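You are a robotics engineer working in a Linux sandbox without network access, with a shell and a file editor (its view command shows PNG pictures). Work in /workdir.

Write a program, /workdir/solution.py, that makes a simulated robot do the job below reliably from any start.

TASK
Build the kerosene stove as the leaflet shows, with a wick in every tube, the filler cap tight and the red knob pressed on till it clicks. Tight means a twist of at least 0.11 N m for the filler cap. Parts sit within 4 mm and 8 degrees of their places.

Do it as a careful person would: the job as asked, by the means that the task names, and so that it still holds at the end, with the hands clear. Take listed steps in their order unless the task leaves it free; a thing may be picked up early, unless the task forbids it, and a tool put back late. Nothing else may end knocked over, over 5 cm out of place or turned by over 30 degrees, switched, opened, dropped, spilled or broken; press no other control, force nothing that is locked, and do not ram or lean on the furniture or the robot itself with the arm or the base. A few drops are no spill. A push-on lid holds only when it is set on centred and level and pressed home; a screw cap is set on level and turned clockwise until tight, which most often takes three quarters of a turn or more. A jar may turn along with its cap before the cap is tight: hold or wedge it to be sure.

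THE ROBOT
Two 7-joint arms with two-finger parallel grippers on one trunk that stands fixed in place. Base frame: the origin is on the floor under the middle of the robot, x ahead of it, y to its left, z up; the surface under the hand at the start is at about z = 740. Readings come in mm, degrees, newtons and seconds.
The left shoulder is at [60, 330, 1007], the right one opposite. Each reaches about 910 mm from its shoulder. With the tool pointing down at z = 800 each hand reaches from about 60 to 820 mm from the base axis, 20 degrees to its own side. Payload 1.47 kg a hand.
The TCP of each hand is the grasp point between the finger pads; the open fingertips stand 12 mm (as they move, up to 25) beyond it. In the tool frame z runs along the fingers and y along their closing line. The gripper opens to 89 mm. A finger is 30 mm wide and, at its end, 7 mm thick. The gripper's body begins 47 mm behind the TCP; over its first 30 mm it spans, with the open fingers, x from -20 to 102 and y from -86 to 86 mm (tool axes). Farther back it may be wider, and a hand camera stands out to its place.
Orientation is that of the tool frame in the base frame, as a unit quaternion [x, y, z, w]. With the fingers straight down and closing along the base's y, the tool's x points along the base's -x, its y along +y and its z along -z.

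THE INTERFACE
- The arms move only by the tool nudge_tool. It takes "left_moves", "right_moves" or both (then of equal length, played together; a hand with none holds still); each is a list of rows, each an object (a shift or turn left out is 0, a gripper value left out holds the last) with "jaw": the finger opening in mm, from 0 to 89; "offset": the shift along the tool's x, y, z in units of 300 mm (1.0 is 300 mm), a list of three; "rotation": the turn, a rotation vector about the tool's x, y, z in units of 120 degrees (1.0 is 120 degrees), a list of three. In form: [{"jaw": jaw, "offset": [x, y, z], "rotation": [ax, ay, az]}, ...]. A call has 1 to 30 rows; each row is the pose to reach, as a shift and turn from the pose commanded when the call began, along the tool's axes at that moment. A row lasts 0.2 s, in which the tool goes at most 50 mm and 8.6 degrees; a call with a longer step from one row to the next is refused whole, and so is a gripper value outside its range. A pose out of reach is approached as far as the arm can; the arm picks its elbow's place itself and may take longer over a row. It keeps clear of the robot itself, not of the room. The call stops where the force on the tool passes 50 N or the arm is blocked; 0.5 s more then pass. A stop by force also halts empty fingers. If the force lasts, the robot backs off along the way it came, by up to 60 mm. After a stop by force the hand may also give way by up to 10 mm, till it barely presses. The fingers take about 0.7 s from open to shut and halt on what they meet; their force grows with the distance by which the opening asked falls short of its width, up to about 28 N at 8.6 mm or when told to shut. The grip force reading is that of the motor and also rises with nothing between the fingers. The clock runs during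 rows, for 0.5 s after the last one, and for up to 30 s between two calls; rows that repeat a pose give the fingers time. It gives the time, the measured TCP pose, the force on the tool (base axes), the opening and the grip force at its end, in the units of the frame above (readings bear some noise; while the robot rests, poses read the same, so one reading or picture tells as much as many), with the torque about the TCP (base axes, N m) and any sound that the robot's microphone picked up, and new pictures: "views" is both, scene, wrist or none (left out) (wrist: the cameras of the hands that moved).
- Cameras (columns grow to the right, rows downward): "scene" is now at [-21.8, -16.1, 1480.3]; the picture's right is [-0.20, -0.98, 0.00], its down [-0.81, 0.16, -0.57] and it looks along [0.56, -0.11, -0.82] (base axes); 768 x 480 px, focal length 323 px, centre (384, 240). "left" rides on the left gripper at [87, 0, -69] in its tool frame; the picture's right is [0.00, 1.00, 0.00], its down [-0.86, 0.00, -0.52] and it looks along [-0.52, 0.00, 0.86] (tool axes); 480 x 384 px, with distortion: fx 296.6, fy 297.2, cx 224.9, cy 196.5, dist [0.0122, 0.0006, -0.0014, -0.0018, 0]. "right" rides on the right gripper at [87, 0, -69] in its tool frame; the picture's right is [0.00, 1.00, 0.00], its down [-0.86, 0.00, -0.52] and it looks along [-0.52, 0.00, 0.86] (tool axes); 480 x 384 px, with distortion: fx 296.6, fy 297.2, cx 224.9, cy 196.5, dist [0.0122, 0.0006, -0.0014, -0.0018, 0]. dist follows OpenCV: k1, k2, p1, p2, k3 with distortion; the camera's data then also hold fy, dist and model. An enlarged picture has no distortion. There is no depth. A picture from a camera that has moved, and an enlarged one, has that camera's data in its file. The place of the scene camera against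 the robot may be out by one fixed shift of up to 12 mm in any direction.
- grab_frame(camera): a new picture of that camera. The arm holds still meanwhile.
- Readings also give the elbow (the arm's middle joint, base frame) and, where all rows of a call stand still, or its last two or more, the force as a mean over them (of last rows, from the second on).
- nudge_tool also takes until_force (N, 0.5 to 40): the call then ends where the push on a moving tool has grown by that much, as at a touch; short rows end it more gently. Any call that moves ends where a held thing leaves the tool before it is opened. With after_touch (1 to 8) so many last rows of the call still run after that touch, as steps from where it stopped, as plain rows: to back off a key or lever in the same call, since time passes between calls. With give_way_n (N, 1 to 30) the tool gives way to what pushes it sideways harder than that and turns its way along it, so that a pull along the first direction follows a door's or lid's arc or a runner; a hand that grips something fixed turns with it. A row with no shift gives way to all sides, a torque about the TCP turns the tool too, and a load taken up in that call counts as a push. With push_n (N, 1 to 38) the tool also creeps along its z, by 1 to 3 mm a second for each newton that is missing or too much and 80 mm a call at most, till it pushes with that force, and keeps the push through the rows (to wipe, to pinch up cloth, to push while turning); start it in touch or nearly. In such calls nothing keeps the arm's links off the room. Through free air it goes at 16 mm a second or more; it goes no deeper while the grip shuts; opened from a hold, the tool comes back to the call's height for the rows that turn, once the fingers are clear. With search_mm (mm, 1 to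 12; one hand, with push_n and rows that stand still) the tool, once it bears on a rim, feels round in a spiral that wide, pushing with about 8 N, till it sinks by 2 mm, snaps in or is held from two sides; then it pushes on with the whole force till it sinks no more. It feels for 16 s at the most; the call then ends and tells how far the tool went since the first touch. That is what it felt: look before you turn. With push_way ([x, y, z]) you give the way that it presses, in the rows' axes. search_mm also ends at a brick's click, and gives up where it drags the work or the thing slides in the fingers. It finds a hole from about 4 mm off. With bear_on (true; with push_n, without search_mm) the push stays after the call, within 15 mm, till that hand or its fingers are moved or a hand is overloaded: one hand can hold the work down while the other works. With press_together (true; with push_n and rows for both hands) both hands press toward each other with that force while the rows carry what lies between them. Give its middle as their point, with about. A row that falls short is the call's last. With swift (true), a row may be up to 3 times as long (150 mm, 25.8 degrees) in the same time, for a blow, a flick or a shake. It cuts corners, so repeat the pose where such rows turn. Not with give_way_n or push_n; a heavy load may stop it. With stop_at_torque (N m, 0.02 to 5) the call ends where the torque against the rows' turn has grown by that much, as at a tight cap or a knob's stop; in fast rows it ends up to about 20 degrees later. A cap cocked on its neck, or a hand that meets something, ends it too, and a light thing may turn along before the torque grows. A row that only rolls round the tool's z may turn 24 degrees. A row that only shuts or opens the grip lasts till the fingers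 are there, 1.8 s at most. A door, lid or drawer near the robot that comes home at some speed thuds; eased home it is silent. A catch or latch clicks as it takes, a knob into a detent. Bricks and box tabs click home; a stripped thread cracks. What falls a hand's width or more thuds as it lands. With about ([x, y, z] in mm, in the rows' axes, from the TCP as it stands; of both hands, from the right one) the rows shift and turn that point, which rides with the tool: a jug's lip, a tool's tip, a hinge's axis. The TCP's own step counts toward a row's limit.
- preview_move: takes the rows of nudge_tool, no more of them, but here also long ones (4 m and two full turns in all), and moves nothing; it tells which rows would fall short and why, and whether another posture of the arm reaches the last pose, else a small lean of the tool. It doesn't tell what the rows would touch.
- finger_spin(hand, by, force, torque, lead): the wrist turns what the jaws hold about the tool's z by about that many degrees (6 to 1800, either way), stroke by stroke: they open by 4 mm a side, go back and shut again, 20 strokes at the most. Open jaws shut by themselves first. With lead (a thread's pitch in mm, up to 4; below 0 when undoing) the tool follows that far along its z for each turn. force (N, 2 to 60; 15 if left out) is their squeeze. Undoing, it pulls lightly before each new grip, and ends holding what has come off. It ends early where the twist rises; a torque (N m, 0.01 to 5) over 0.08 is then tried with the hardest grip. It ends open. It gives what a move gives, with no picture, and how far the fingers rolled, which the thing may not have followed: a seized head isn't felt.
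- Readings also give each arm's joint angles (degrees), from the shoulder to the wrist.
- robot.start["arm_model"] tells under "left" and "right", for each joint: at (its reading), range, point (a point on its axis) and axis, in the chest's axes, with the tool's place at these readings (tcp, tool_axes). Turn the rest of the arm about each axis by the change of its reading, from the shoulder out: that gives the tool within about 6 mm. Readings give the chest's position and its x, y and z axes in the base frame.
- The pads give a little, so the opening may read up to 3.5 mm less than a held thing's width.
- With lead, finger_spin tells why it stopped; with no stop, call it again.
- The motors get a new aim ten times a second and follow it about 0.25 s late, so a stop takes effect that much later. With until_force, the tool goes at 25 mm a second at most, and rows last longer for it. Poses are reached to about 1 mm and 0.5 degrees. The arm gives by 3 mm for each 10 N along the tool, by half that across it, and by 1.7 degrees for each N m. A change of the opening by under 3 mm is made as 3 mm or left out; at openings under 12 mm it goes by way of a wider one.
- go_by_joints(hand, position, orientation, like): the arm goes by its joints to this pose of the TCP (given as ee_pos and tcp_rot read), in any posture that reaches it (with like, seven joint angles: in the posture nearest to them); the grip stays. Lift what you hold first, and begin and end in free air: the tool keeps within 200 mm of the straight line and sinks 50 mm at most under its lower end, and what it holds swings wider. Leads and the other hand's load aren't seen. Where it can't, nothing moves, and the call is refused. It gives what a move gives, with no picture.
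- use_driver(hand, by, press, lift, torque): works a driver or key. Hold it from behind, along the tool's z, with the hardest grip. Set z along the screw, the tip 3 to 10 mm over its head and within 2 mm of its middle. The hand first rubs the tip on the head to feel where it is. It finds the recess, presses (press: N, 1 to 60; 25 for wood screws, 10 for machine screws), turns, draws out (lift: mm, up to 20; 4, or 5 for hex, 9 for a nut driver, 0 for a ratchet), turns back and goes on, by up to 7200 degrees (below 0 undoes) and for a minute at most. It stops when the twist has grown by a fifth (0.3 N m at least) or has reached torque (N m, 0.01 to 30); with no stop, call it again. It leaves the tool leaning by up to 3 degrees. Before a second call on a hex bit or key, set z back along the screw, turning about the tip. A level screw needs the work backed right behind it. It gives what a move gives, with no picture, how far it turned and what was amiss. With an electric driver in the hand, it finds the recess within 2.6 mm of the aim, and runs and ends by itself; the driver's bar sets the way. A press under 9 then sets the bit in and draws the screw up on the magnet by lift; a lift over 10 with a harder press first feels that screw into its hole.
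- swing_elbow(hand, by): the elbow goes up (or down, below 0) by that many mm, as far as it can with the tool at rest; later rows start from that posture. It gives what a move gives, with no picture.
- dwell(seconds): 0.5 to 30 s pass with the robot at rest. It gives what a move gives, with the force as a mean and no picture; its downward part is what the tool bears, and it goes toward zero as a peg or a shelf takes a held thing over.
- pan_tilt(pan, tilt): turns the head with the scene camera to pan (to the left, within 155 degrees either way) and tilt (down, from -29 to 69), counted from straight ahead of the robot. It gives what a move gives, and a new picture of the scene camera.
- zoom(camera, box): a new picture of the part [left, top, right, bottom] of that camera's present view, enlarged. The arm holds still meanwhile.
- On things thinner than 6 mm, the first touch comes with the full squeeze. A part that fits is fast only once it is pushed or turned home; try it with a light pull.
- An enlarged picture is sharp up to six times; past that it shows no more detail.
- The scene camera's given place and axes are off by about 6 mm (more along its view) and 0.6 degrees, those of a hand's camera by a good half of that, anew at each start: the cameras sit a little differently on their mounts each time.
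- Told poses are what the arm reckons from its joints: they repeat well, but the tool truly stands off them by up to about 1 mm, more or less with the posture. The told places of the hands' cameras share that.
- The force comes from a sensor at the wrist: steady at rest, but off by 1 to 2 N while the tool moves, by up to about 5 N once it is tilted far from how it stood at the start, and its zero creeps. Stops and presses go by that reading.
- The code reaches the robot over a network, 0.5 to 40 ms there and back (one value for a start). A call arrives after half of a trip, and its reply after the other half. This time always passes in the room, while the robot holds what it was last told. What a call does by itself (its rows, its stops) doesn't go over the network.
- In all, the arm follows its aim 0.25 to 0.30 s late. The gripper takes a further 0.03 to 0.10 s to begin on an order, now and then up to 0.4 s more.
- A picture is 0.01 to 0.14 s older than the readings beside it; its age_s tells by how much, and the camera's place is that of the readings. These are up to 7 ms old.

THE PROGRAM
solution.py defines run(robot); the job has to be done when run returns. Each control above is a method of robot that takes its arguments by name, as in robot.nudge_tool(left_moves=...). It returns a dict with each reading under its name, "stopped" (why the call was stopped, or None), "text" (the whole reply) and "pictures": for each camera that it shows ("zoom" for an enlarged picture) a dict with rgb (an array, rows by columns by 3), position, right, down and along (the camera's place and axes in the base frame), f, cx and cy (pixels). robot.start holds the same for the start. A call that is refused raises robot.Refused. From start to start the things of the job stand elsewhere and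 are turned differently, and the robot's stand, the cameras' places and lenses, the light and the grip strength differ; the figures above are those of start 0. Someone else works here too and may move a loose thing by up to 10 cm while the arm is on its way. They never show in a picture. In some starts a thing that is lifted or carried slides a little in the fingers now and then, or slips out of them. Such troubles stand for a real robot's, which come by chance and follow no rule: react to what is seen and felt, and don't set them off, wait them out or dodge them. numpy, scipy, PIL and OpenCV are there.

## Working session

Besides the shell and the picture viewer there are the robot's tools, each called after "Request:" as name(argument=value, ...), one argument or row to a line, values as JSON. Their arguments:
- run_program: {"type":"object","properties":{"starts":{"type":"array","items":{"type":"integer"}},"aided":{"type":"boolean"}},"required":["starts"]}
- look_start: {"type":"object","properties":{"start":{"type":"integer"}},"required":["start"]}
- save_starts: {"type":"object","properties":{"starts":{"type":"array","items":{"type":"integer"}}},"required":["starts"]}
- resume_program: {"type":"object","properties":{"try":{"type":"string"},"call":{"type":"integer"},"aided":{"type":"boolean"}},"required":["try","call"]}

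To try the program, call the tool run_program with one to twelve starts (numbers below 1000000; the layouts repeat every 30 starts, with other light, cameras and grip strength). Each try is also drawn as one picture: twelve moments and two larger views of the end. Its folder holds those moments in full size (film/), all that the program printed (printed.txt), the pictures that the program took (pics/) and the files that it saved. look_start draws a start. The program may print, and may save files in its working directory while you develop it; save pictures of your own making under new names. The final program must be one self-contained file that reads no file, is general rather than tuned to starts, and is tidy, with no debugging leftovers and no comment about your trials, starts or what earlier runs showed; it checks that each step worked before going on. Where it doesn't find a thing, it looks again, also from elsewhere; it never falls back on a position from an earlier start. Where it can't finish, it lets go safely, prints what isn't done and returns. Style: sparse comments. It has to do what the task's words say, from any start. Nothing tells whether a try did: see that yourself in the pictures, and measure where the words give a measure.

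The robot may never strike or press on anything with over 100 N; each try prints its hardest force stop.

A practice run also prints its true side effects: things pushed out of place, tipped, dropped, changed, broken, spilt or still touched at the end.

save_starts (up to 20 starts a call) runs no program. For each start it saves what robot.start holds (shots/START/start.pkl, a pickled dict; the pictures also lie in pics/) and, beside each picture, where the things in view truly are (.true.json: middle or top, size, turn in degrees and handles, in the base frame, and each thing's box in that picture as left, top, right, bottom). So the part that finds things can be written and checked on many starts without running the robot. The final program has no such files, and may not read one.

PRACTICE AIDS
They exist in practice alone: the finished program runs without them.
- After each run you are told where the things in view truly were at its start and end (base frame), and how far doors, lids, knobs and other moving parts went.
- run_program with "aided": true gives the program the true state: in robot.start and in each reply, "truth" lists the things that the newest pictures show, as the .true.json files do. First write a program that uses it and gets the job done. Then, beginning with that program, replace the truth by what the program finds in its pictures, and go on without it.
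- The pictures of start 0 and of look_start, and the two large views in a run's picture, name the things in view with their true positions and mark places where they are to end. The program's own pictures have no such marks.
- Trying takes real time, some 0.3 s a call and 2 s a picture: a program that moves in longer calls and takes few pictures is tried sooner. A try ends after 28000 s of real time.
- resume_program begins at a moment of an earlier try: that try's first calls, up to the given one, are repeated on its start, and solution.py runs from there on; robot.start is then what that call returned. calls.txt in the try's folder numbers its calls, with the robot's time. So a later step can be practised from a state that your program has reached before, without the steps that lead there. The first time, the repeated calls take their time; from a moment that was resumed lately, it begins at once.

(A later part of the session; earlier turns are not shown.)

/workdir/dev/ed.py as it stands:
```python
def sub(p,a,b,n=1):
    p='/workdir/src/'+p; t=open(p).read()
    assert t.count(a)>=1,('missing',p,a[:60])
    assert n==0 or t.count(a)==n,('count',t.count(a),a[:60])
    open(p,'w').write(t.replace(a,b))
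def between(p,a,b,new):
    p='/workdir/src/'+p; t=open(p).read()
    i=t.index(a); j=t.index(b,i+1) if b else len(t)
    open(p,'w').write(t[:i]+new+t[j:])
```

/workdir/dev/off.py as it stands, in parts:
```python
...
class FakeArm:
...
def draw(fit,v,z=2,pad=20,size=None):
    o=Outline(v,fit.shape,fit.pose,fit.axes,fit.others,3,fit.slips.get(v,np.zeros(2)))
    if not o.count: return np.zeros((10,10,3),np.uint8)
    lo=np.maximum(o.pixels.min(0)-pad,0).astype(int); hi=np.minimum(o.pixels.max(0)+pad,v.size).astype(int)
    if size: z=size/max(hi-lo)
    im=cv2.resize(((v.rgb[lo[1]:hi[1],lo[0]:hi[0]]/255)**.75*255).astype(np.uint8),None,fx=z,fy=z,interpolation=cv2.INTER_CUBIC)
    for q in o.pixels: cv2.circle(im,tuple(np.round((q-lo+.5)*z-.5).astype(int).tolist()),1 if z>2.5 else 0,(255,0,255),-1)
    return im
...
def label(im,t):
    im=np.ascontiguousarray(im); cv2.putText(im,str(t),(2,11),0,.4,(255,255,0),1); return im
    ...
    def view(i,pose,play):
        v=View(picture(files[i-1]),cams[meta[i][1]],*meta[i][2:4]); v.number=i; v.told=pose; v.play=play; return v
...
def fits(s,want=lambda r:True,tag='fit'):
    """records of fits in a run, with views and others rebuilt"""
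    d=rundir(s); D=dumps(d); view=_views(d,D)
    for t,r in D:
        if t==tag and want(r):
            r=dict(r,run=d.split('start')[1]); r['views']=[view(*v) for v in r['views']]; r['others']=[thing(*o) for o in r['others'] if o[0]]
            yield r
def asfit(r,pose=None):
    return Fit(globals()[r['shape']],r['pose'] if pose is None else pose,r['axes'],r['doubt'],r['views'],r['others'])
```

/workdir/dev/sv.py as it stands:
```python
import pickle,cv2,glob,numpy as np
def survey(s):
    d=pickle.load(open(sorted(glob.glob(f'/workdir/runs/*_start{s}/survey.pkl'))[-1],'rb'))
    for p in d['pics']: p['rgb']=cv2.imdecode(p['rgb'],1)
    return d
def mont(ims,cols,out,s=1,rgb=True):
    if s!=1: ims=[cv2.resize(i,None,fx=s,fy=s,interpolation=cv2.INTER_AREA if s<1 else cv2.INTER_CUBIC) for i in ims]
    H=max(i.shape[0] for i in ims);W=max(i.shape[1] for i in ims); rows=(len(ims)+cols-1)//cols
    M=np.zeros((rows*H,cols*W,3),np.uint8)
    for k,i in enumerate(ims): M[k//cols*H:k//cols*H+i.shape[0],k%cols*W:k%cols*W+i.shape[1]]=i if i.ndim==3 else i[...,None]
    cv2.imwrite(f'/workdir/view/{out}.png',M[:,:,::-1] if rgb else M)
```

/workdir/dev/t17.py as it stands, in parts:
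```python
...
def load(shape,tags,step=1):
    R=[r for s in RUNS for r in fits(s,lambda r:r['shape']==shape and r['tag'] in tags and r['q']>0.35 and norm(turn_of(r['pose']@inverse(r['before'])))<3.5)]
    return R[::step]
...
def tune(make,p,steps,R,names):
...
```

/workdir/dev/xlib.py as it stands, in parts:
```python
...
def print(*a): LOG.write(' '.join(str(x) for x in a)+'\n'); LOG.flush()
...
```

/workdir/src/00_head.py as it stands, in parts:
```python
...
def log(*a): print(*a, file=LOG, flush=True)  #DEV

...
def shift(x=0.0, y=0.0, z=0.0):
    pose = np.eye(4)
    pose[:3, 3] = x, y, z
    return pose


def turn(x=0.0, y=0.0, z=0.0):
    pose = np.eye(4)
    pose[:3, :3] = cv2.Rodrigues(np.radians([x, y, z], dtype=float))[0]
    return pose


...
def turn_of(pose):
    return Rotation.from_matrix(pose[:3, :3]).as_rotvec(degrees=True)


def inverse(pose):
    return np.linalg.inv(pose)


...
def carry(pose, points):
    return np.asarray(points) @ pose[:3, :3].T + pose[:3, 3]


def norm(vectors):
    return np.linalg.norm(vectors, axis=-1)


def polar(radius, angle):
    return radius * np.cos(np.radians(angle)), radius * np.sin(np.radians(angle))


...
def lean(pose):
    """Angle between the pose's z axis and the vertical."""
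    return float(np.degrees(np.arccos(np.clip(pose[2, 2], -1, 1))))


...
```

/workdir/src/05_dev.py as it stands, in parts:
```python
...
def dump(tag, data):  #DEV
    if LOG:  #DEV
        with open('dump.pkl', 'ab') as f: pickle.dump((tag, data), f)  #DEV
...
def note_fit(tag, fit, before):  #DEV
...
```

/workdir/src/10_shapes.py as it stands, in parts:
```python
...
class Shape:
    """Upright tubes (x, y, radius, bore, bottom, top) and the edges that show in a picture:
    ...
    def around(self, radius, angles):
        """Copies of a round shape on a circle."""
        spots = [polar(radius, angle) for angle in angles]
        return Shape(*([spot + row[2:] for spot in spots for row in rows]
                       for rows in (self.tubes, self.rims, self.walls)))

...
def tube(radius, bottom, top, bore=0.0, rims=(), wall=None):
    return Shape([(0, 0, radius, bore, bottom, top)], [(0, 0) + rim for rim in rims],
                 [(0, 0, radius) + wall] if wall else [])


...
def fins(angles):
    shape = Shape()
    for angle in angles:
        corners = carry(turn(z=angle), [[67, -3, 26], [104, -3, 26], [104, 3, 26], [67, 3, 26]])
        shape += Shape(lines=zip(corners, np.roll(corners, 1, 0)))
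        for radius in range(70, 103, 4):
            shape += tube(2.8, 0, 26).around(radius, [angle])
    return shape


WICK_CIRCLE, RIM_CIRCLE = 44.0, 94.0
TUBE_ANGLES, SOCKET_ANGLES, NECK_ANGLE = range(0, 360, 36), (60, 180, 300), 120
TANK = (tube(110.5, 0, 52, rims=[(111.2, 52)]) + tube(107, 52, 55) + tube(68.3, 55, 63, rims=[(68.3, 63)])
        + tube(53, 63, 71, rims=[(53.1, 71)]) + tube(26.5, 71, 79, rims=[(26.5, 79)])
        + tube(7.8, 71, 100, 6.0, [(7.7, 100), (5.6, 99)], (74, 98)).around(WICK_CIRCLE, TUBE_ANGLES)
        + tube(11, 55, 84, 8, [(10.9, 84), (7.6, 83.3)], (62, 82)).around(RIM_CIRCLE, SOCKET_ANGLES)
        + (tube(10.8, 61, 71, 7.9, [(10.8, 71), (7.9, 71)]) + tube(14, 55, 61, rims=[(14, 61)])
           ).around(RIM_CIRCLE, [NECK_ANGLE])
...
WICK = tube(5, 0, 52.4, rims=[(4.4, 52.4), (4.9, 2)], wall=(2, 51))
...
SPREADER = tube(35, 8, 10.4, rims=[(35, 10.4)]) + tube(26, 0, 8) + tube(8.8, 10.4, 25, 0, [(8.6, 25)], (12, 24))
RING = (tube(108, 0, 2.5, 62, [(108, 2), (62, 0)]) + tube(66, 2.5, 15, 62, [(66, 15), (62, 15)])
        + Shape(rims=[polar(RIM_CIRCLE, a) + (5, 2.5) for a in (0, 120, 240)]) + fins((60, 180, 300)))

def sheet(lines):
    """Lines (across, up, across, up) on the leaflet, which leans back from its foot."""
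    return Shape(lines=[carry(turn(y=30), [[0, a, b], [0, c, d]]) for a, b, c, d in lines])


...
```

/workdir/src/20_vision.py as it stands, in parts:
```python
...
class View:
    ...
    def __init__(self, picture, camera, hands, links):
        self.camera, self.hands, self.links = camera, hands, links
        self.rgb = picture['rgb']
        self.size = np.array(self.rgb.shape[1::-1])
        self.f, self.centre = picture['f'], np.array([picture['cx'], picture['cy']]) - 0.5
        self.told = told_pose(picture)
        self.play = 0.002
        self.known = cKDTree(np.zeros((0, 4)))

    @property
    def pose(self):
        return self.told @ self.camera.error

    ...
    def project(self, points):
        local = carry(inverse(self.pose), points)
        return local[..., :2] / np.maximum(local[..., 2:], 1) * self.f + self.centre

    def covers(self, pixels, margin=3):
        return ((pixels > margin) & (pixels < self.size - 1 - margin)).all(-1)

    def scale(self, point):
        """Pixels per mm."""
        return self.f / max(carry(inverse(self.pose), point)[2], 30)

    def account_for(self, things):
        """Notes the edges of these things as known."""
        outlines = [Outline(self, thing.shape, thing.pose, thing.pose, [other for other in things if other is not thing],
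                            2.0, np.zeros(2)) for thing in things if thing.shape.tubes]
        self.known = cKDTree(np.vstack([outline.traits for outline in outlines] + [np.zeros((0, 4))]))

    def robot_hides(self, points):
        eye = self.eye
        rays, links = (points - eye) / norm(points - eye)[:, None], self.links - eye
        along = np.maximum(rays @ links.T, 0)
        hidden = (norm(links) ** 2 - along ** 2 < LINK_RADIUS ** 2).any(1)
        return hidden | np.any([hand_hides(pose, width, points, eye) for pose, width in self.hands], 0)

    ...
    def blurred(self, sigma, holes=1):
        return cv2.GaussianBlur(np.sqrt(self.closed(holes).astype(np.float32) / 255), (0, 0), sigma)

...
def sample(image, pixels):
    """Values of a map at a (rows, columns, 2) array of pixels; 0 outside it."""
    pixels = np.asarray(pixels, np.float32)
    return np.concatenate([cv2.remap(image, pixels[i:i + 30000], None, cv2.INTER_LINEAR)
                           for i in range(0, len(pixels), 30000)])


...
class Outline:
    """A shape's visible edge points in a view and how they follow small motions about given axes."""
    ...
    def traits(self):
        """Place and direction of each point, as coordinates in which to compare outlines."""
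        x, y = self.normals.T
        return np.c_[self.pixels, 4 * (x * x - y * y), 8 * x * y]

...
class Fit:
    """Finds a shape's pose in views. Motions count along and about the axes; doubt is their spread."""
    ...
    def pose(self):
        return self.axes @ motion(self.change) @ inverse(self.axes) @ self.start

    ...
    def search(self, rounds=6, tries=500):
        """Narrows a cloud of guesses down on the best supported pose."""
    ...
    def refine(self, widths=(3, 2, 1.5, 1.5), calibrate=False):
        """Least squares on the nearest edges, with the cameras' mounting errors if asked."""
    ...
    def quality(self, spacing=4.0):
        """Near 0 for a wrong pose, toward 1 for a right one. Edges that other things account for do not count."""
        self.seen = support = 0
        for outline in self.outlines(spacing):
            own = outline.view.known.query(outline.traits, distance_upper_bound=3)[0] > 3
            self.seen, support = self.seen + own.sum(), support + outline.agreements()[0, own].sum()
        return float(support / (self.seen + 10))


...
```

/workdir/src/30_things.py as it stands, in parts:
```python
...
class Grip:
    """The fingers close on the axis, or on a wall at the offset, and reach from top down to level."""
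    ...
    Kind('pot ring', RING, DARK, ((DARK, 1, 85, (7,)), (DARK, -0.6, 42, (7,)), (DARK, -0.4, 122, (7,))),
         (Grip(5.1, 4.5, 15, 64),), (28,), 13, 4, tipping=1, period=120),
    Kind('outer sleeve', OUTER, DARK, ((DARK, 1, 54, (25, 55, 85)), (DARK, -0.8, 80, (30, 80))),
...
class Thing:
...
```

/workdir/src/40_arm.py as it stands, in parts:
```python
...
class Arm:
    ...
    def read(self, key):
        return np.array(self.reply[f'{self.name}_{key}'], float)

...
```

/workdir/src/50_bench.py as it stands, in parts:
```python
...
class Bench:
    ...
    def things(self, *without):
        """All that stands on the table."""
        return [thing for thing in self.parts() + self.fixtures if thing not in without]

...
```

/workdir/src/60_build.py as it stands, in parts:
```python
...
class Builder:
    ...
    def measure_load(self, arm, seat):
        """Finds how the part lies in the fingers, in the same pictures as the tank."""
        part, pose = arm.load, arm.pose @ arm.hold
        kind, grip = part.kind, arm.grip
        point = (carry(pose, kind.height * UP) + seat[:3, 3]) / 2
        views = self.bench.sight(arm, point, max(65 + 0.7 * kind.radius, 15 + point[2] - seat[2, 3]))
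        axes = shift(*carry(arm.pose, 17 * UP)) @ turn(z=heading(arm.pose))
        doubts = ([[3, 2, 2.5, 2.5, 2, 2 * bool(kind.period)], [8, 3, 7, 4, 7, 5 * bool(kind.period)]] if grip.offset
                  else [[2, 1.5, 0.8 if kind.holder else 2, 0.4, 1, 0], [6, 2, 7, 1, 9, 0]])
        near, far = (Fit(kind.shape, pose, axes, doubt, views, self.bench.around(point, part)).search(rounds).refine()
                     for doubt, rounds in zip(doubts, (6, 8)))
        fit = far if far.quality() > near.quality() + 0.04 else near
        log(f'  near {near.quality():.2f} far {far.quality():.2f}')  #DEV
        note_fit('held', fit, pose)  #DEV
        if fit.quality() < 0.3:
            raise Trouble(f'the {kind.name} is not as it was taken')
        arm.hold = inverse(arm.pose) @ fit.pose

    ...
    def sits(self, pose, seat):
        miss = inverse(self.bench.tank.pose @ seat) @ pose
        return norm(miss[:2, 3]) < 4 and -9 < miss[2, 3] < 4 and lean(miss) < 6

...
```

```bash
cd /workdir && cat > dev/t20.py <<'EOF'
import pickle,numpy as np,collections,itertools
np.set_printoptions(precision=2,suppress=True,linewidth=200)
O=pickle.load(open('/tmp/held_WICK.pkl','rb'))+pickle.load(open('/tmp/held_LEG.pkl','rb'))
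def bad(row,shape):
    tol={'WICK':1.3,'LEG':1.3,'KNOB':1.3,'CAP':1.3}.get(shape,2)
    return row[8]>tol or row[10]>4 or abs(row[9])>4
def ev(col,pt,pz,pr,idx=slice(None),show=False):
    res=collections.defaultdict(lambda:np.zeros(6,int)); n=collections.Counter(); big=0
    for k,(run,num,shape,z,r,rows) in enumerate(O):
        rows=rows[idx]
        w=rows[:,col]-pt*np.hypot(rows[:,4],rows[:,5])-pz*np.abs(rows[:,6])*np.where(rows[:,6]>0,3,1)-pr*rows[:,7]
        b=rows[w.argmax()]; res[shape][k%6]+=bad(b,shape); n[shape]+=k%6==0; big+=b[8]>3 or b[10]>6
        if show and k%6==0 and bad(b,shape): print(run,num,shape,b)
    return {s:(n[s],v.tolist()) for s,v in res.items()},sum(res.values()),big
orc=collections.defaultdict(lambda:np.zeros(6,int))
for k,(run,num,shape,z,r,rows) in enumerate(O): orc[shape][k%6]+=all(bad(b,shape) for b in rows)
print('oracle',{s:v.tolist() for s,v in orc.items()})
for col in (0,2):
    for p in ((0,0,0),(.005,.002,.003),(.01,.003,.006),(.015,.005,.01)): print(col,p,ev(col,*p)[1:])
print(ev(2,.005,.002,.003,show=True)[0])
for sh in ('WICK','LEG','KNOB','CAP','INNER','OUTER','SHIELD','SPREADER','RING'):
    g=[r[0] for _,_,s,z,rr,r in O if s==sh and z==0]; b=[x for _,_,s,z,rr,r in O if s==sh for x in r if x[8]>3 or x[10]>6]
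    print(sh,'true q',np.percentile([x[2] for x in g],[0,10,50]),'false',len(b),np.percentile([x[2] for x in b] or [0],[50,90,100]),'unmasked',np.percentile([x[0] for x in g],[0,10,50]),np.percentile([x[0] for x in b] or [0],[50,90,100]))
EOF
python3 dev/t20.py
```

```text
oracle {'WICK': [0, 0, 0, 0, 8, 9], 'KNOB': [0, 0, 0, 0, 0, 0], 'CAP': [0, 0, 0, 0, 0, 0], 'INNER': [0, 0, 0, 0, 0, 0], 'SPREADER': [0, 0, 0, 0, 0, 0], 'OUTER': [0, 0, 0, 0, 0, 0], 'SHIELD': [0, 0, 0, 0, 0, 0], 'LEG': [0, 0, 0, 0, 0, 0], 'RING': [0, 0, 0, 0, 2, 1]}
0 (0, 0, 0) (array([ 4,  3,  5,  7, 12, 14]), np.int64(14))
0 (0.005, 0.002, 0.003) (array([ 4,  3,  5,  6, 12, 15]), np.int64(13))
0 (0.01, 0.003, 0.006) (array([ 2,  4,  4,  7, 13, 21]), np.int64(20))
0 (0.015, 0.005, 0.01) (array([ 1,  3,  3, 11, 16, 28]), np.int64(31))
2 (0, 0, 0) (array([ 4,  3,  6,  8, 12, 14]), np.int64(14))
2 (0.005, 0.002, 0.003) (array([ 3,  3,  5,  7, 12, 15]), np.int64(15))
2 (0.01, 0.003, 0.006) (array([ 3,  3,  5,  7, 14, 20]), np.int64(21))
2 (0.015, 0.005, 0.01) (array([ 2,  3,  6, 15, 19, 29]), np.int64(37))
131 82 WICK [  0.64 155.     0.65 153.     1.95   0.78  -0.99   3.84   2.25  -2.63   3.  ]
122 68 WICK [  0.59 149.     0.62 131.     1.83   1.28  -2.19   3.82   1.34  -1.25   3.93]
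123 44 WICK [  0.68 149.     0.68 147.     2.38   1.65   0.16   4.91   0.89  -0.95   4.29]
{'WICK': (70, [3, 3, 5, 6, 10, 14]), 'KNOB': (7, [0, 0, 0, 0, 0, 0]), 'CAP': (7, [0, 0, 0, 0, 0, 0]), 'INNER': (7, [0, 0, 0, 0, 0, 0]), 'SPREADER': (7, [0, 0, 0, 0, 0, 0]), 'OUTER': (7, [0, 0, 0, 0, 0, 0]), 'SHIELD': (7, [0, 0, 0, 0, 0, 0]), 'LEG': (18, [0, 0, 0, 1, 0, 0]), 'RING': (6, [0, 0, 0, 0, 2, 1])}
WICK true q [0.5  0.56 0.63] false 515 [0.47 0.58 0.71] unmasked [0.53 0.57 0.64] [0.49 0.58 0.71]
LEG true q [0.66 0.75 0.79] false 117 [0.61 0.73 0.77] unmasked [0.66 0.75 0.79] [0.6  0.72 0.76]
KNOB true q [0.62 0.62 0.64] false 57 [0.29 0.46 0.48] unmasked [0.62 0.62 0.64] [0.3  0.46 0.48]
CAP true q [0.6  0.6  0.62] false 64 [0.28 0.45 0.5 ] unmasked [0.59 0.6  0.62] [0.29 0.46 0.5 ]
INNER true q [0.44 0.45 0.53] false 50 [0.19 0.34 0.48] unmasked [0.45 0.45 0.53] [0.19 0.35 0.46]
OUTER true q [0.65 0.66 0.67] false 2 [0.35 0.37 0.38] unmasked [0.65 0.65 0.68] [0.35 0.37 0.38]
SHIELD true q [0.74 0.74 0.79] false 25 [0.46 0.55 0.56] unmasked [0.74 0.74 0.79] [0.46 0.55 0.56]
SPREADER true q [0.52 0.56 0.63] false 54 [0.33 0.46 0.5 ] unmasked [0.52 0.56 0.63] [0.34 0.45 0.5 ]
RING true q [0.41 0.44 0.46] false 52 [0.33 0.41 0.42] unmasked [0.42 0.44 0.46] [0.34 0.42 0.43]
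```

```bash
cd /workdir && cat > dev/t21.py <<'EOF'
exec(open('/workdir/dev/off.py').read())
cv2.setNumThreads(1)
RUNS=sys.argv[1:]
out=[]
for s in RUNS:
    for r in fits(s,lambda r:r['tag']=='seated' and r['shape']=='WICK'):
        tank=next(o for o in r['others'] if o.shape is TANK); wicks=[o for o in r['others'] if o.shape is WICK]
        seats=[tank.pose@shift(*polar(44,a),71) for a in TUBE_ANGLES]
        mine=min(seats,key=lambda p:norm(p[:3,3]-r['before'][:3,3]))
        free=[p for p in seats if p is not mine and all(norm(p[:2,3]-w.pose[:2,3])>10 for w in wicks)]
        free=sorted(free,key=lambda p:norm(p[:3,3]-mine[:3,3]))[:2]
        for p in [mine]+free:
            others=r['others']+([] if p is mine else [Thing(WICK,mine)])
            row=[]
            for masked in (0,1):
                for v in r['views']:
                    v.account_for(others if masked else [])
                f=Fit(WICK,p,p,[1.2,1.2,1,.7,.7,0],r['views'],others).search().refine(); g=Fit(WICK,p,p,[1.5,1.5,6,2,2,0],r['views'],others).search().refine()
                row+=[f.quality(),f.seen,g.quality()]
            pts=carry(f.pose,[[x,y,52] for x in(-2,0,2) for y in(-2,0,2)]); cols=[]
            for v in r['views']:
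                ok=~v.robot_hides(pts)&v.covers(v.project(pts))
                cols.append(sample(np.float32(v.tones),v.project(pts[ok])[None])[0].mean(0)-v.camera.white if ok.any() else np.full(3,np.nan))
            out.append((s,r['n'],p is mine and not (s=='122' and r['n']==93),row,cols))
pickle.dump(out,open(f'/tmp/seat_{RUNS[0]}.pkl','wb'))
EOF
(python3 dev/t21.py 114 117 131 120 > /tmp/o1 2>&1 & python3 dev/t21.py 121 122 123 > /tmp/o2 2>&1; wait); cat /tmp/o1 /tmp/o2; python3 - <<'EOF'
import pickle,numpy as np
np.set_printoptions(precision=2,suppress=True,linewidth=200)
O=pickle.load(open('/tmp/seat_114.pkl','rb'))+pickle.load(open('/tmp/seat_121.pkl','rb'))
for t in (True,False):
    a=np.array([o[3] for o in O if o[2]==t]); c=np.array([c for o in O if o[2]==t for c in o[4]])
    print(t,len(a)); print(np.percentile(a,[0,5,50,95,100],axis=0).T); print(np.nanpercentile(c,[0,5,50,95,100],axis=0).T)
print([ (o[0],o[1],np.round(o[3],2),o[4]) for o in O if not o[2] and max(o[3][3],o[3][5])>0.36][:8])
EOF
```

```text
True 69
[[  0.44   0.54   0.61   0.71   0.78]
 [ 82.    90.    96.   102.6  105.  ]
 [ -0.21   0.54   0.62   0.71   0.78]
 [  0.37   0.46   0.57   0.68   0.72]
 [  7.    67.4   82.    90.    93.  ]
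 [ -0.45   0.49   0.58   0.68   0.73]]
[[-0.13 -0.12  0.07  0.1   0.11]
 [-0.16 -0.11  0.01  0.05  0.06]
 [-1.73 -1.12 -0.54  0.03  0.13]]
False 120
[[ -0.01   0.03   0.14   0.35   0.41]
 [ 16.    48.85  84.5  110.   125.  ]
 [ -0.04   0.21   0.39   0.49   0.76]
 [ -0.09  -0.05   0.05   0.18   0.24]
 [  5.    38.85  68.    94.05 105.  ]
 [ -0.34   0.02   0.16   0.3    0.4 ]]
[[-1.14 -0.63  0.08  0.4   0.62]
 [-0.2  -0.07  0.09  1.59  2.18]
 [-2.1  -1.49 -0.97  0.13  0.31]]
[('131', 29, array([ 0.07, 94.  ,  0.5 ,  0.02, 84.  ,  0.38]), [array([ 0.07, -0.06,  0.07], dtype=float32), array([ 0.37,  1.34, -0.89], dtype=float32)]), ('131', 50, array([ 0.1 , 91.  ,  0.49,  0.  , 77.  ,  0.4 ]), [array([-0.01, -0.03,  0.25], dtype=float32), array([ 0.27,  0.64, -1.42], dtype=float32)])]
```

```bash
cd /workdir && cat > /tmp/e6.py <<'EOF'
import sys; sys.path.insert(0,'/workdir/dev')
from ed import *
sub('20_vision.py','''        self.known = cKDTree(np.zeros((0, 4)))
''','''        self.traits = {}
''')
between('20_vision.py','    def account_for(self, things):','    def robot_hides(self, points):','''    def edges_of(self, things):
        """A tree in which to look up the edge points of these things."""
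        rows = [np.zeros((0, 4))]
        for thing in things:
            key = thing.shape, (inverse(self.pose) @ thing.pose).tobytes()
            if key not in self.traits:
                self.traits[key] = Outline(self, thing.shape, thing.pose, thing.pose, (), 2.0, 0).traits
            rows += [self.traits[key]] * bool(thing.shape.tubes)
        return cKDTree(np.vstack(rows))

''')
sub('20_vision.py','outline.view.known.query(','outline.view.edges_of(self.others).query(')
between('60_build.py','        doubts = ([[3, 2, 2.5','        note_fit(\'held\'','''        spin, others = 2 * bool(kind.period), self.bench.around(point, part)
        close, wide = (([3, 2, 2.5, 2.5, 2, spin], [5, 3, 5, 5, 6, 2 * spin]) if grip.offset
                       else ([2, 1.5, 1.3, 0.4, 1, 0], [3, 1.5, 4, 1, 6, 0]))
        fits = [Fit(kind.shape, shift(z=-slid) @ pose, axes, doubt, views, others).search().refine()
                for slid, doubt in ((0, close), (6, close), (12, close), (18, close), (3, wide))]

        def worth(fit):
            """A part seldom moves in the fingers, and then mostly slides down."""
            change = inverse(axes) @ fit.pose @ inverse(pose) @ axes
            x, y, z = change[:3, 3]
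            return fit.quality() - 0.01 * (np.hypot(x, y) + max(z, -0.25 * z) + norm(turn_of(change)))

        fit = max(fits, key=worth)
        log('  slides', [(round(f.quality(), 2), round(worth(f), 2)) for f in fits])  #DEV
''')
sub('60_build.py','''        fit = far if far.quality() > near.quality() + 0.04 else near
        log(f'  near {near.quality():.2f} far {far.quality():.2f}')  #DEV
        note_fit('seated', fit, pose)  #DEV
        part.pose = fit.pose
        return fit.quality() > 0.3 and self.sits(fit.pose, seat)
''','''        fit, least = (far, 0.45) if far.quality() > near.quality() + 0.05 else (near, 0.3)
        log(f'  near {near.quality():.2f} far {far.quality():.2f}')  #DEV
        note_fit('seated', fit, pose)  #DEV
        part.pose = fit.pose
        return fit.quality() > least and self.sits(fit.pose, seat)
''')
EOF
python3 /tmp/e6.py; cat > dev/t22.py <<'EOF'
exec(open('/workdir/dev/off.py').read())
ims=[]
for s in ('117','131'):
    for r in fits(s,lambda r:r['shape']=='RING' and r['tag'] in ('refit','held')):
        f=asfit(r)
        if len(ims)<4: ims+=[label(draw(f,v,pad=10,size=760),f"{s} {r['n']} {r['tag']}") for v in r['views']]
mont(ims,2,'a')
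EOF
python3 dev/t22.py
```

```text
(no output)
```

View /workdir/view/a.png

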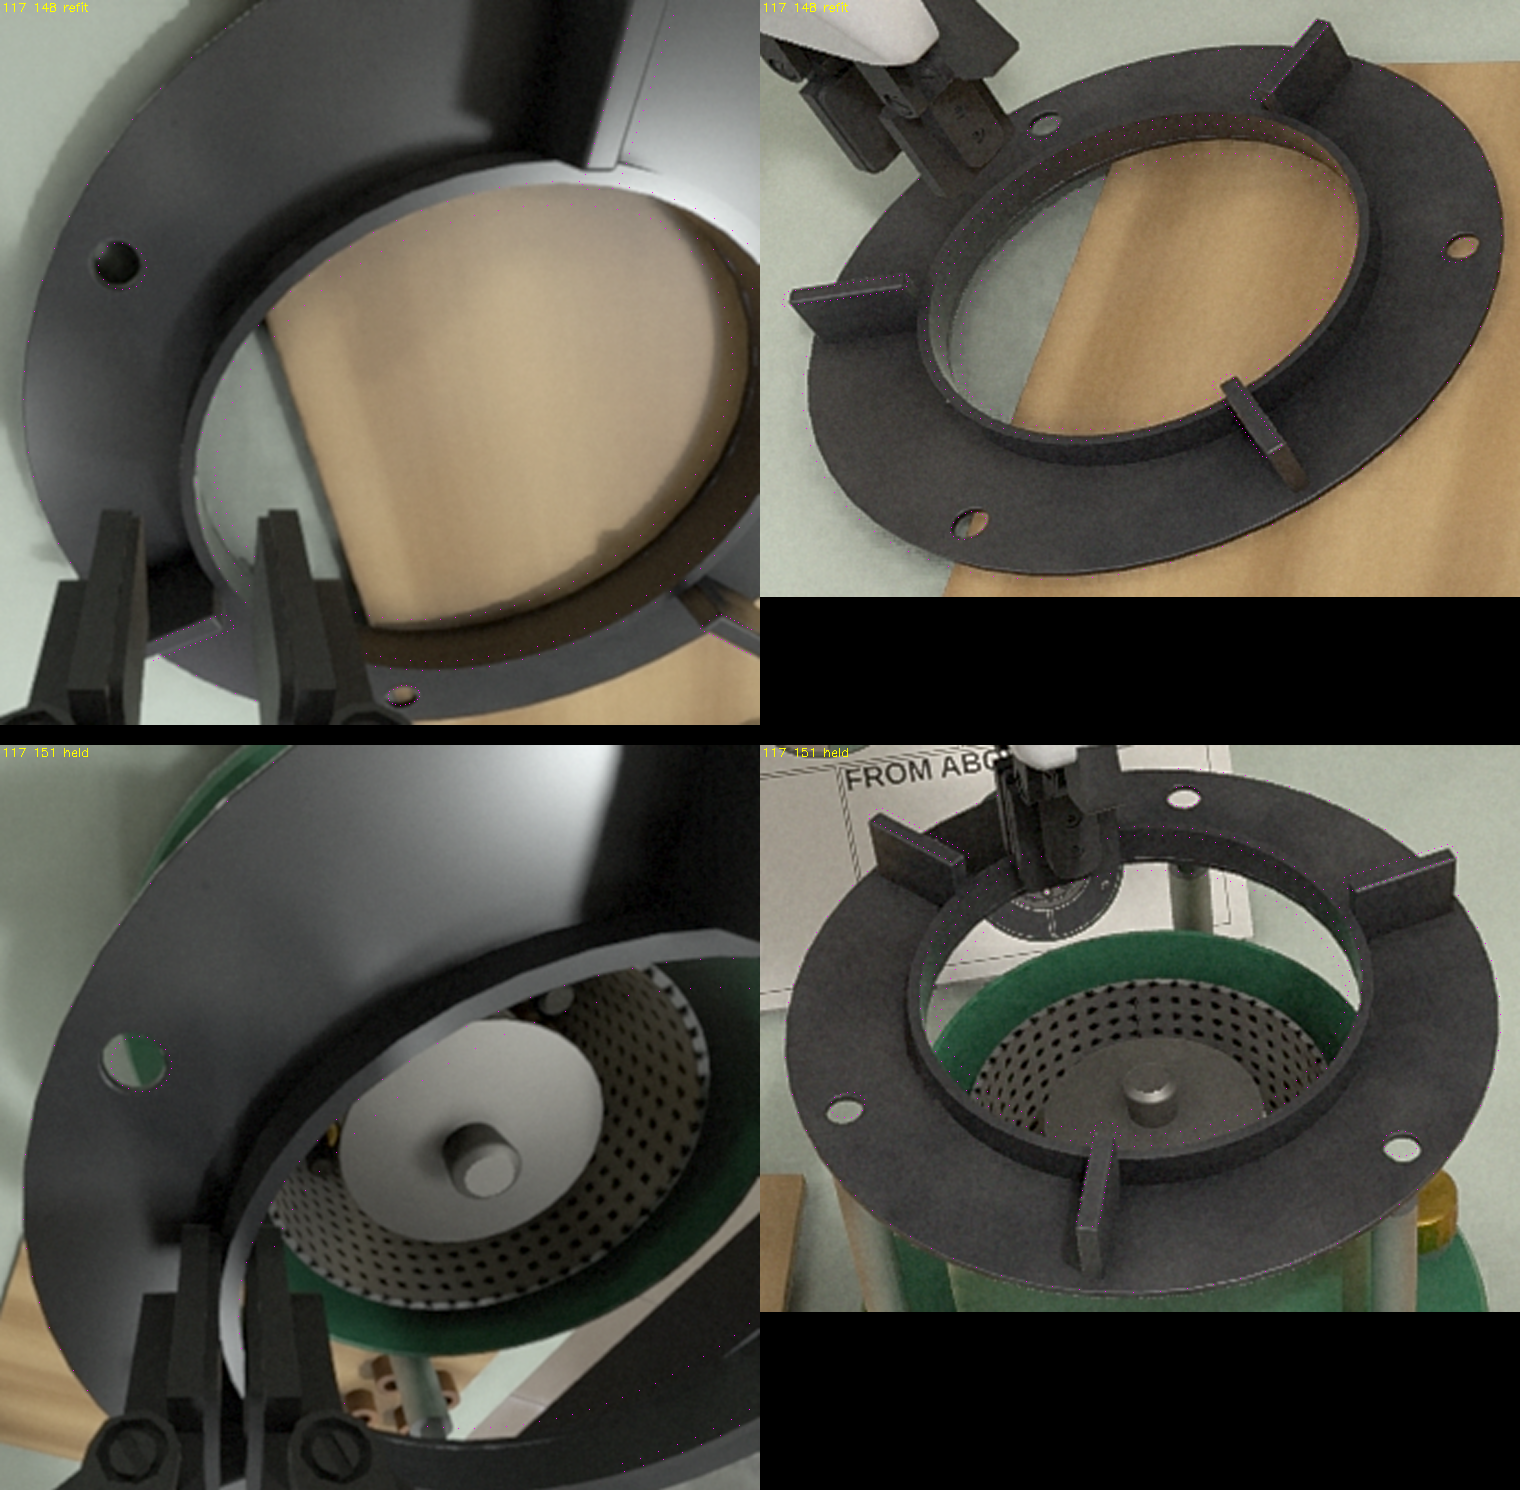

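```bash
cd /workdir && cat > dev/t23.py <<'EOF'
sys_argv=__import__('sys').argv[:]; __name__='x'
exec(open('/workdir/dev/t17.py').read())
def fins2(r0,r1,w,h):
    shape=Shape()
    for angle in (60,180,300):
        c=carry(turn(z=angle),[[r0,-w,h],[r1,-w,h],[r1,w,h],[r0,w,h]]); shape+=Shape(lines=zip(c,np.roll(c,1,0)))
        for radius in np.arange(r0+w,r1-w+.1,(r1-r0-2*w)/9): shape+=tube(w-.2,0,h).around(radius,[angle])
    return shape
def mk(R,zR,t,ri,rb,ro,h,rh,r0,r1,w,hf):
    return tube(R,0,t,rb,[(R,zR),(rb,0)])+tube(ro,t,h,ri,[(ro,h),(ri,h)])+Shape(rims=[polar(94,a)+(rh,t) for a in (0,120,240)])+fins2(r0,r1,w,hf)
R=[r for s in RUNS for r in fits(s,lambda r:r['shape']=='RING')]
R=[r for r in R if r['tag']==sys_argv[1]][:6]
for r in R: r['doubt']=np.array([2,2,0.1 if r['tag']=='refit' else 3,1.5,1.5,1])
if sys_argv[1]=='refit':
    for r in R: r['pose']=shift(z=749-r['pose'][2,3])@r['pose']
def score(make,p,R):
    sh=make(*p); qs=[]
    for r in R:
        f=Fit(sh,r['pose'],r['axes'],r['doubt'],r['views'],[]).refine((5,3,2,1.5)); qs.append(f.quality())
    return np.mean(qs)
tune(mk,[108,2,2.5,62,62,66,15,5,67,104,3,26],[.5,.7,.7,.5,.5,.5,1,.4,1,1,.4,1],R,'R zR t ri rb ro h rh r0 r1 w hf')
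EOF
time (python3 dev/t23.py refit > /tmp/o1 2>&1 & python3 dev/t23.py held > /tmp/o2 2>&1; wait); cat /tmp/o1 /tmp/o2
```

```text
start 0.603 6
0.638 {'R': 108.0, 'zR': 2.7, 't': 2.5, 'ri': 60.5, 'rb': 64.0, 'ro': 66.0, 'h': 15.0, 'rh': 4.6, 'r0': 70.0, 'r1': 104.0, 'w': 3.0, 'hf': 26.0}
0.643 {'R': 108.0, 'zR': 2.7, 't': 2.15, 'ri': 60.75, 'rb': 64.0, 'ro': 66.0, 'h': 15.0, 'rh': 4.6, 'r0': 69.5, 'r1': 103.5, 'w': 2.8, 'hf': 26.0}
start 0.428 6
0.558 {'R': 107.5, 'zR': 2.7, 't': 1.8, 'ri': 64.5, 'rb': 64.5, 'ro': 65.5, 'h': 16.0, 'rh': 5.0, 'r0': 70.0, 'r1': 103.0, 'w': 3.0, 'hf': 26.0}
0.642 {'R': 107.25, 'zR': 1.65, 't': 1.8, 'ri': 65.25, 'rb': 65.75, 'ro': 65.5, 'h': 16.0, 'rh': 5.2, 'r0': 69.5, 'r1': 103.0, 'w': 3.0, 'hf': 26.0}
real	0m28.453s
user	0m52.991s
sys	0m0.191s
```

```bash
cd /workdir && cat > dev/t24.py <<'EOF'
sys_argv=['','none']
src=open('/workdir/dev/t23.py').read().split("R=[r for s in RUNS")[0].replace("sys_argv=__import__('sys').argv[:]; ","")
exec(src)
# evidence map in (r,z) for circles, with poses fitted on outer rim, holes and fins only
sh=tube(107.5,0,2,65,[(107.6,2)])+tube(65,2,15,61)+Shape(rims=[polar(94,a)+(5,2) for a in (0,120,240)])+fins2(69.5,103.3,3,26)
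ims=[]
for tag in ('refit','held','seated'):
    R=[r for s in RUNS for r in fits(s,lambda r:r['shape']=='RING' and r['tag']==tag)][:6]
    rs=np.r_[np.arange(54,72,.25),np.arange(103,112,.25)]; zs=np.arange(22,-8,-.25); M=np.zeros((len(zs),len(rs))); 
    for r in R:
        f=Fit(sh,r['pose'],r['axes'],[2,2,3,1.5,1.5,1],r['views'],[]).refine((5,3,2,1.5)); print(tag,round(f.quality(),2),f.pose[2,3].round(1),round(lean(f.pose),1),end='; ')
        for v in r['views']:
            g=v.blurred(0.8); gx,gy=(cv2.Sobel(g,cv2.CV_32F,*w) for w in ((1,0),(0,1))); mag=np.sqrt((gx*gx+gy*gy).sum(2)); mag=mag/(mag+0.25)
            a=np.radians(np.arange(0,360,4.))
            for i,z in enumerate(zs):
                P=carry(f.pose,np.stack([rs[:,None]*np.cos(a),rs[:,None]*np.sin(a),z+0*rs[:,None]*a],-1))
                M[i]+=sample(mag,v.project(P)+f.slips[v]*v.scale(f.pose[:3,3])).mean(1)
    print()
    M=(M-M.min())/(M.max()-M.min()); im=cv2.applyColorMap(cv2.resize(np.uint8(M*255),None,fx=4,fy=4),cv2.COLORMAP_JET)
    for j,x in enumerate(rs):
        if x%2==0: cv2.putText(im,str(int(x)),(j*4-8,12),0,.33,(255,255,255),1); im[14:20,j*4+2]=255
    for i,z in enumerate(zs):
        if z%2==0: cv2.putText(im,str(int(z)),(0,i*4+5),0,.33,(255,255,255),1)
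    ims.append(im)
mont(ims,3,'a',rgb=False)
EOF
python3 dev/t24.py
```

```text
refit 0.79 748.8 0.4; refit 0.73 748.5 0.5; refit 0.73 748.7 0.6; refit 0.77 749.8 0.5; refit 0.71 749.1 0.3; refit 0.73 749.3 0.5; 
held 0.75 945.3 1.4; held 0.75 947.1 1.1; held 0.71 941.6 3.3; held 0.72 945.3 0.9; held 0.72 949.4 0.3; held 0.71 948.2 0.6; 
seated 0.6 919.4 0.4; seated 0.57 920.2 0.3; seated 0.6 920.1 0.1; seated 0.56 920.3 0.5; seated 0.6 919.6 0.1; seated 0.63 920.5 0.5; 
```

View /workdir/view/a.png

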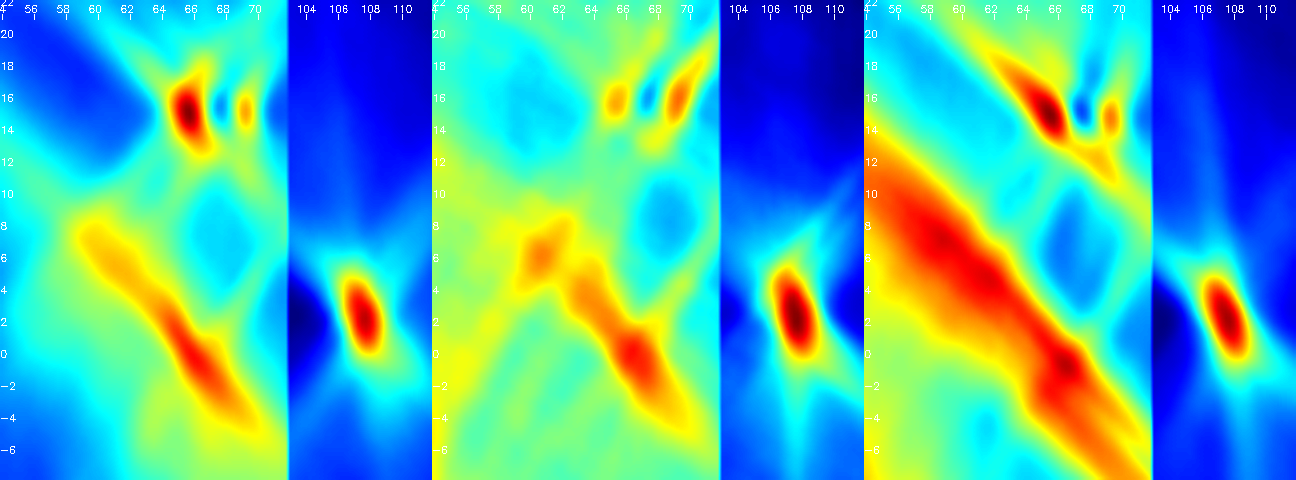

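```bash
cd /workdir && cat > /tmp/e7.py <<'EOF'
import sys; sys.path.insert(0,'/workdir/dev')
from ed import *
between('10_shapes.py',"RING = (tube(108","def sheet(","""RING = (tube(107.6, 0, 2.3, 65.9, [(107.6, 2), (66.1, 0)]) + tube(69.4, 2.3, 15.2, 65.7, [(69.4, 15.2), (65.7, 15.2)])
        + Shape(rims=[polar(RIM_CIRCLE, a) + (5, 2) for a in (0, 120, 240)]) + fins((60, 180, 300)))


""")
sub('10_shapes.py',"[[67, -3, 26], [104, -3, 26], [104, 3, 26], [67, 3, 26]]","[[69.5, -3, 26], [103.3, -3, 26], [103.3, 3, 26], [69.5, 3, 26]]")
sub('10_shapes.py',"for radius in range(70, 103, 4):","for radius in range(72, 103, 4):")
sub('30_things.py',"(Grip(5.1, 4.5, 15, 64),)","(Grip(4.6, 4.5, 15, 67.5),)")
EOF
python3 /tmp/e7.py; cat > dev/t25.py <<'EOF'
exec(open('/workdir/dev/off.py').read())
RUNS=['114','117','131','120','121','122','123']
def evidence(name,rs,zs,tags=('refit','held','seated')):
    sh=globals()[name]; M=np.zeros((len(zs),len(rs))); qs=[]
    for r in [r for s in RUNS for r in fits(s,lambda r:r['shape']==name and r['tag'] in tags and r['q']>.35)]:
        f=Fit(sh,r['pose'],r['axes'],[2,2,2,1,1,0],r['views'],r['others']).refine((3,2,1.5)); qs.append(f.quality())
        for v in r['views']:
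            g=v.blurred(0.8,int(sh.holes*v.scale(carry(f.pose,[0,0,85])))|1); gx,gy=(cv2.Sobel(g,cv2.CV_32F,*w) for w in ((1,0),(0,1))); mag=np.sqrt((gx*gx+gy*gy).sum(2)); mag=mag/(mag+0.25)
            a=np.radians(np.arange(0,360,6.))
            for i,z in enumerate(zs):
                P=carry(f.pose,np.stack([rs[:,None]*np.cos(a),rs[:,None]*np.sin(a),z+0*rs[:,None]*a],-1))
                M[i]+=sample(mag,v.project(P)+f.slips[v]*v.scale(f.pose[:3,3])).mean(1)
    print(name,np.round(np.percentile(qs,[0,50,100]),2))
    M=(M-M.min())/(M.max()-M.min()); im=cv2.applyColorMap(cv2.resize(np.uint8(M*255),None,fx=3,fy=3),cv2.COLORMAP_JET)
    for j,x in enumerate(rs):
        if x%2==0: cv2.putText(im,str(int(x)),(j*3-6,12),0,.33,(255,255,255),1); im[14:20,j*3+1]=255
    for i,z in enumerate(zs):
        if z%2==0: cv2.putText(im,str(int(z)),(0,i*3+5),0,.33,(255,255,255),1)
    for _,_,r,z in sh.rims: cv2.drawMarker(im,(int(np.abs(rs-r).argmin()*3+1),int(np.abs(zs-z).argmin()*3+1)),(0,0,0),0,9,1)
    return im
A=lambda a,b:np.arange(a,b,.25*np.sign(b-a))
ims=[evidence('SPREADER',A(3,39),A(29,-3)),evidence('INNER',A(24,36),np.r_[A(93,77),A(8,-8)]),evidence('OUTER',A(50,62),np.r_[A(108,92),A(8,-8)]),evidence('KNOB',A(6,18),A(27,-5)),evidence('CAP',A(8,20),A(24,-8))]
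cv2.imwrite('/workdir/view/a.png',np.hstack([np.pad(i,((0,0),(0,6),(0,0))) for i in ims]))
R=[r for s in RUNS for r in fits(s,lambda r:r['shape']=='RING')]
print([(r['tag'][0],round(Fit(RING,r['pose'],r['axes'],[3,3,3,2,2,1],r['views'],r['others']).search().refine().quality(),2)) for r in R])
EOF
python3 dev/t25.py
```

```text
SPREADER [0.45 0.64 0.71]
INNER [0.36 0.55 0.7 ]
OUTER [0.5  0.65 0.78]
KNOB [0.61 0.66 0.74]
CAP [0.6  0.75 0.82]
[('r', 0.75), ('h', 0.73), ('h', 0.74), ('s', 0.7), ('r', 0.74), ('h', 0.66), ('h', 0.63), ('h', 0.66), ('h', 0.66), ('s', 0.66), ('r', 0.8), ('h', 0.7), ('h', 0.68), ('h', 0.67), ('s', 0.68), ('r', 0.79), ('h', 0.73), ('h', 0.72), ('s', 0.62), ('r', 0.78), ('h', 0.73), ('h', 0.73), ('s', 0.69), ('r', 0.76), ('h', 0.72), ('h', 0.72), ('s', 0.68)]
```

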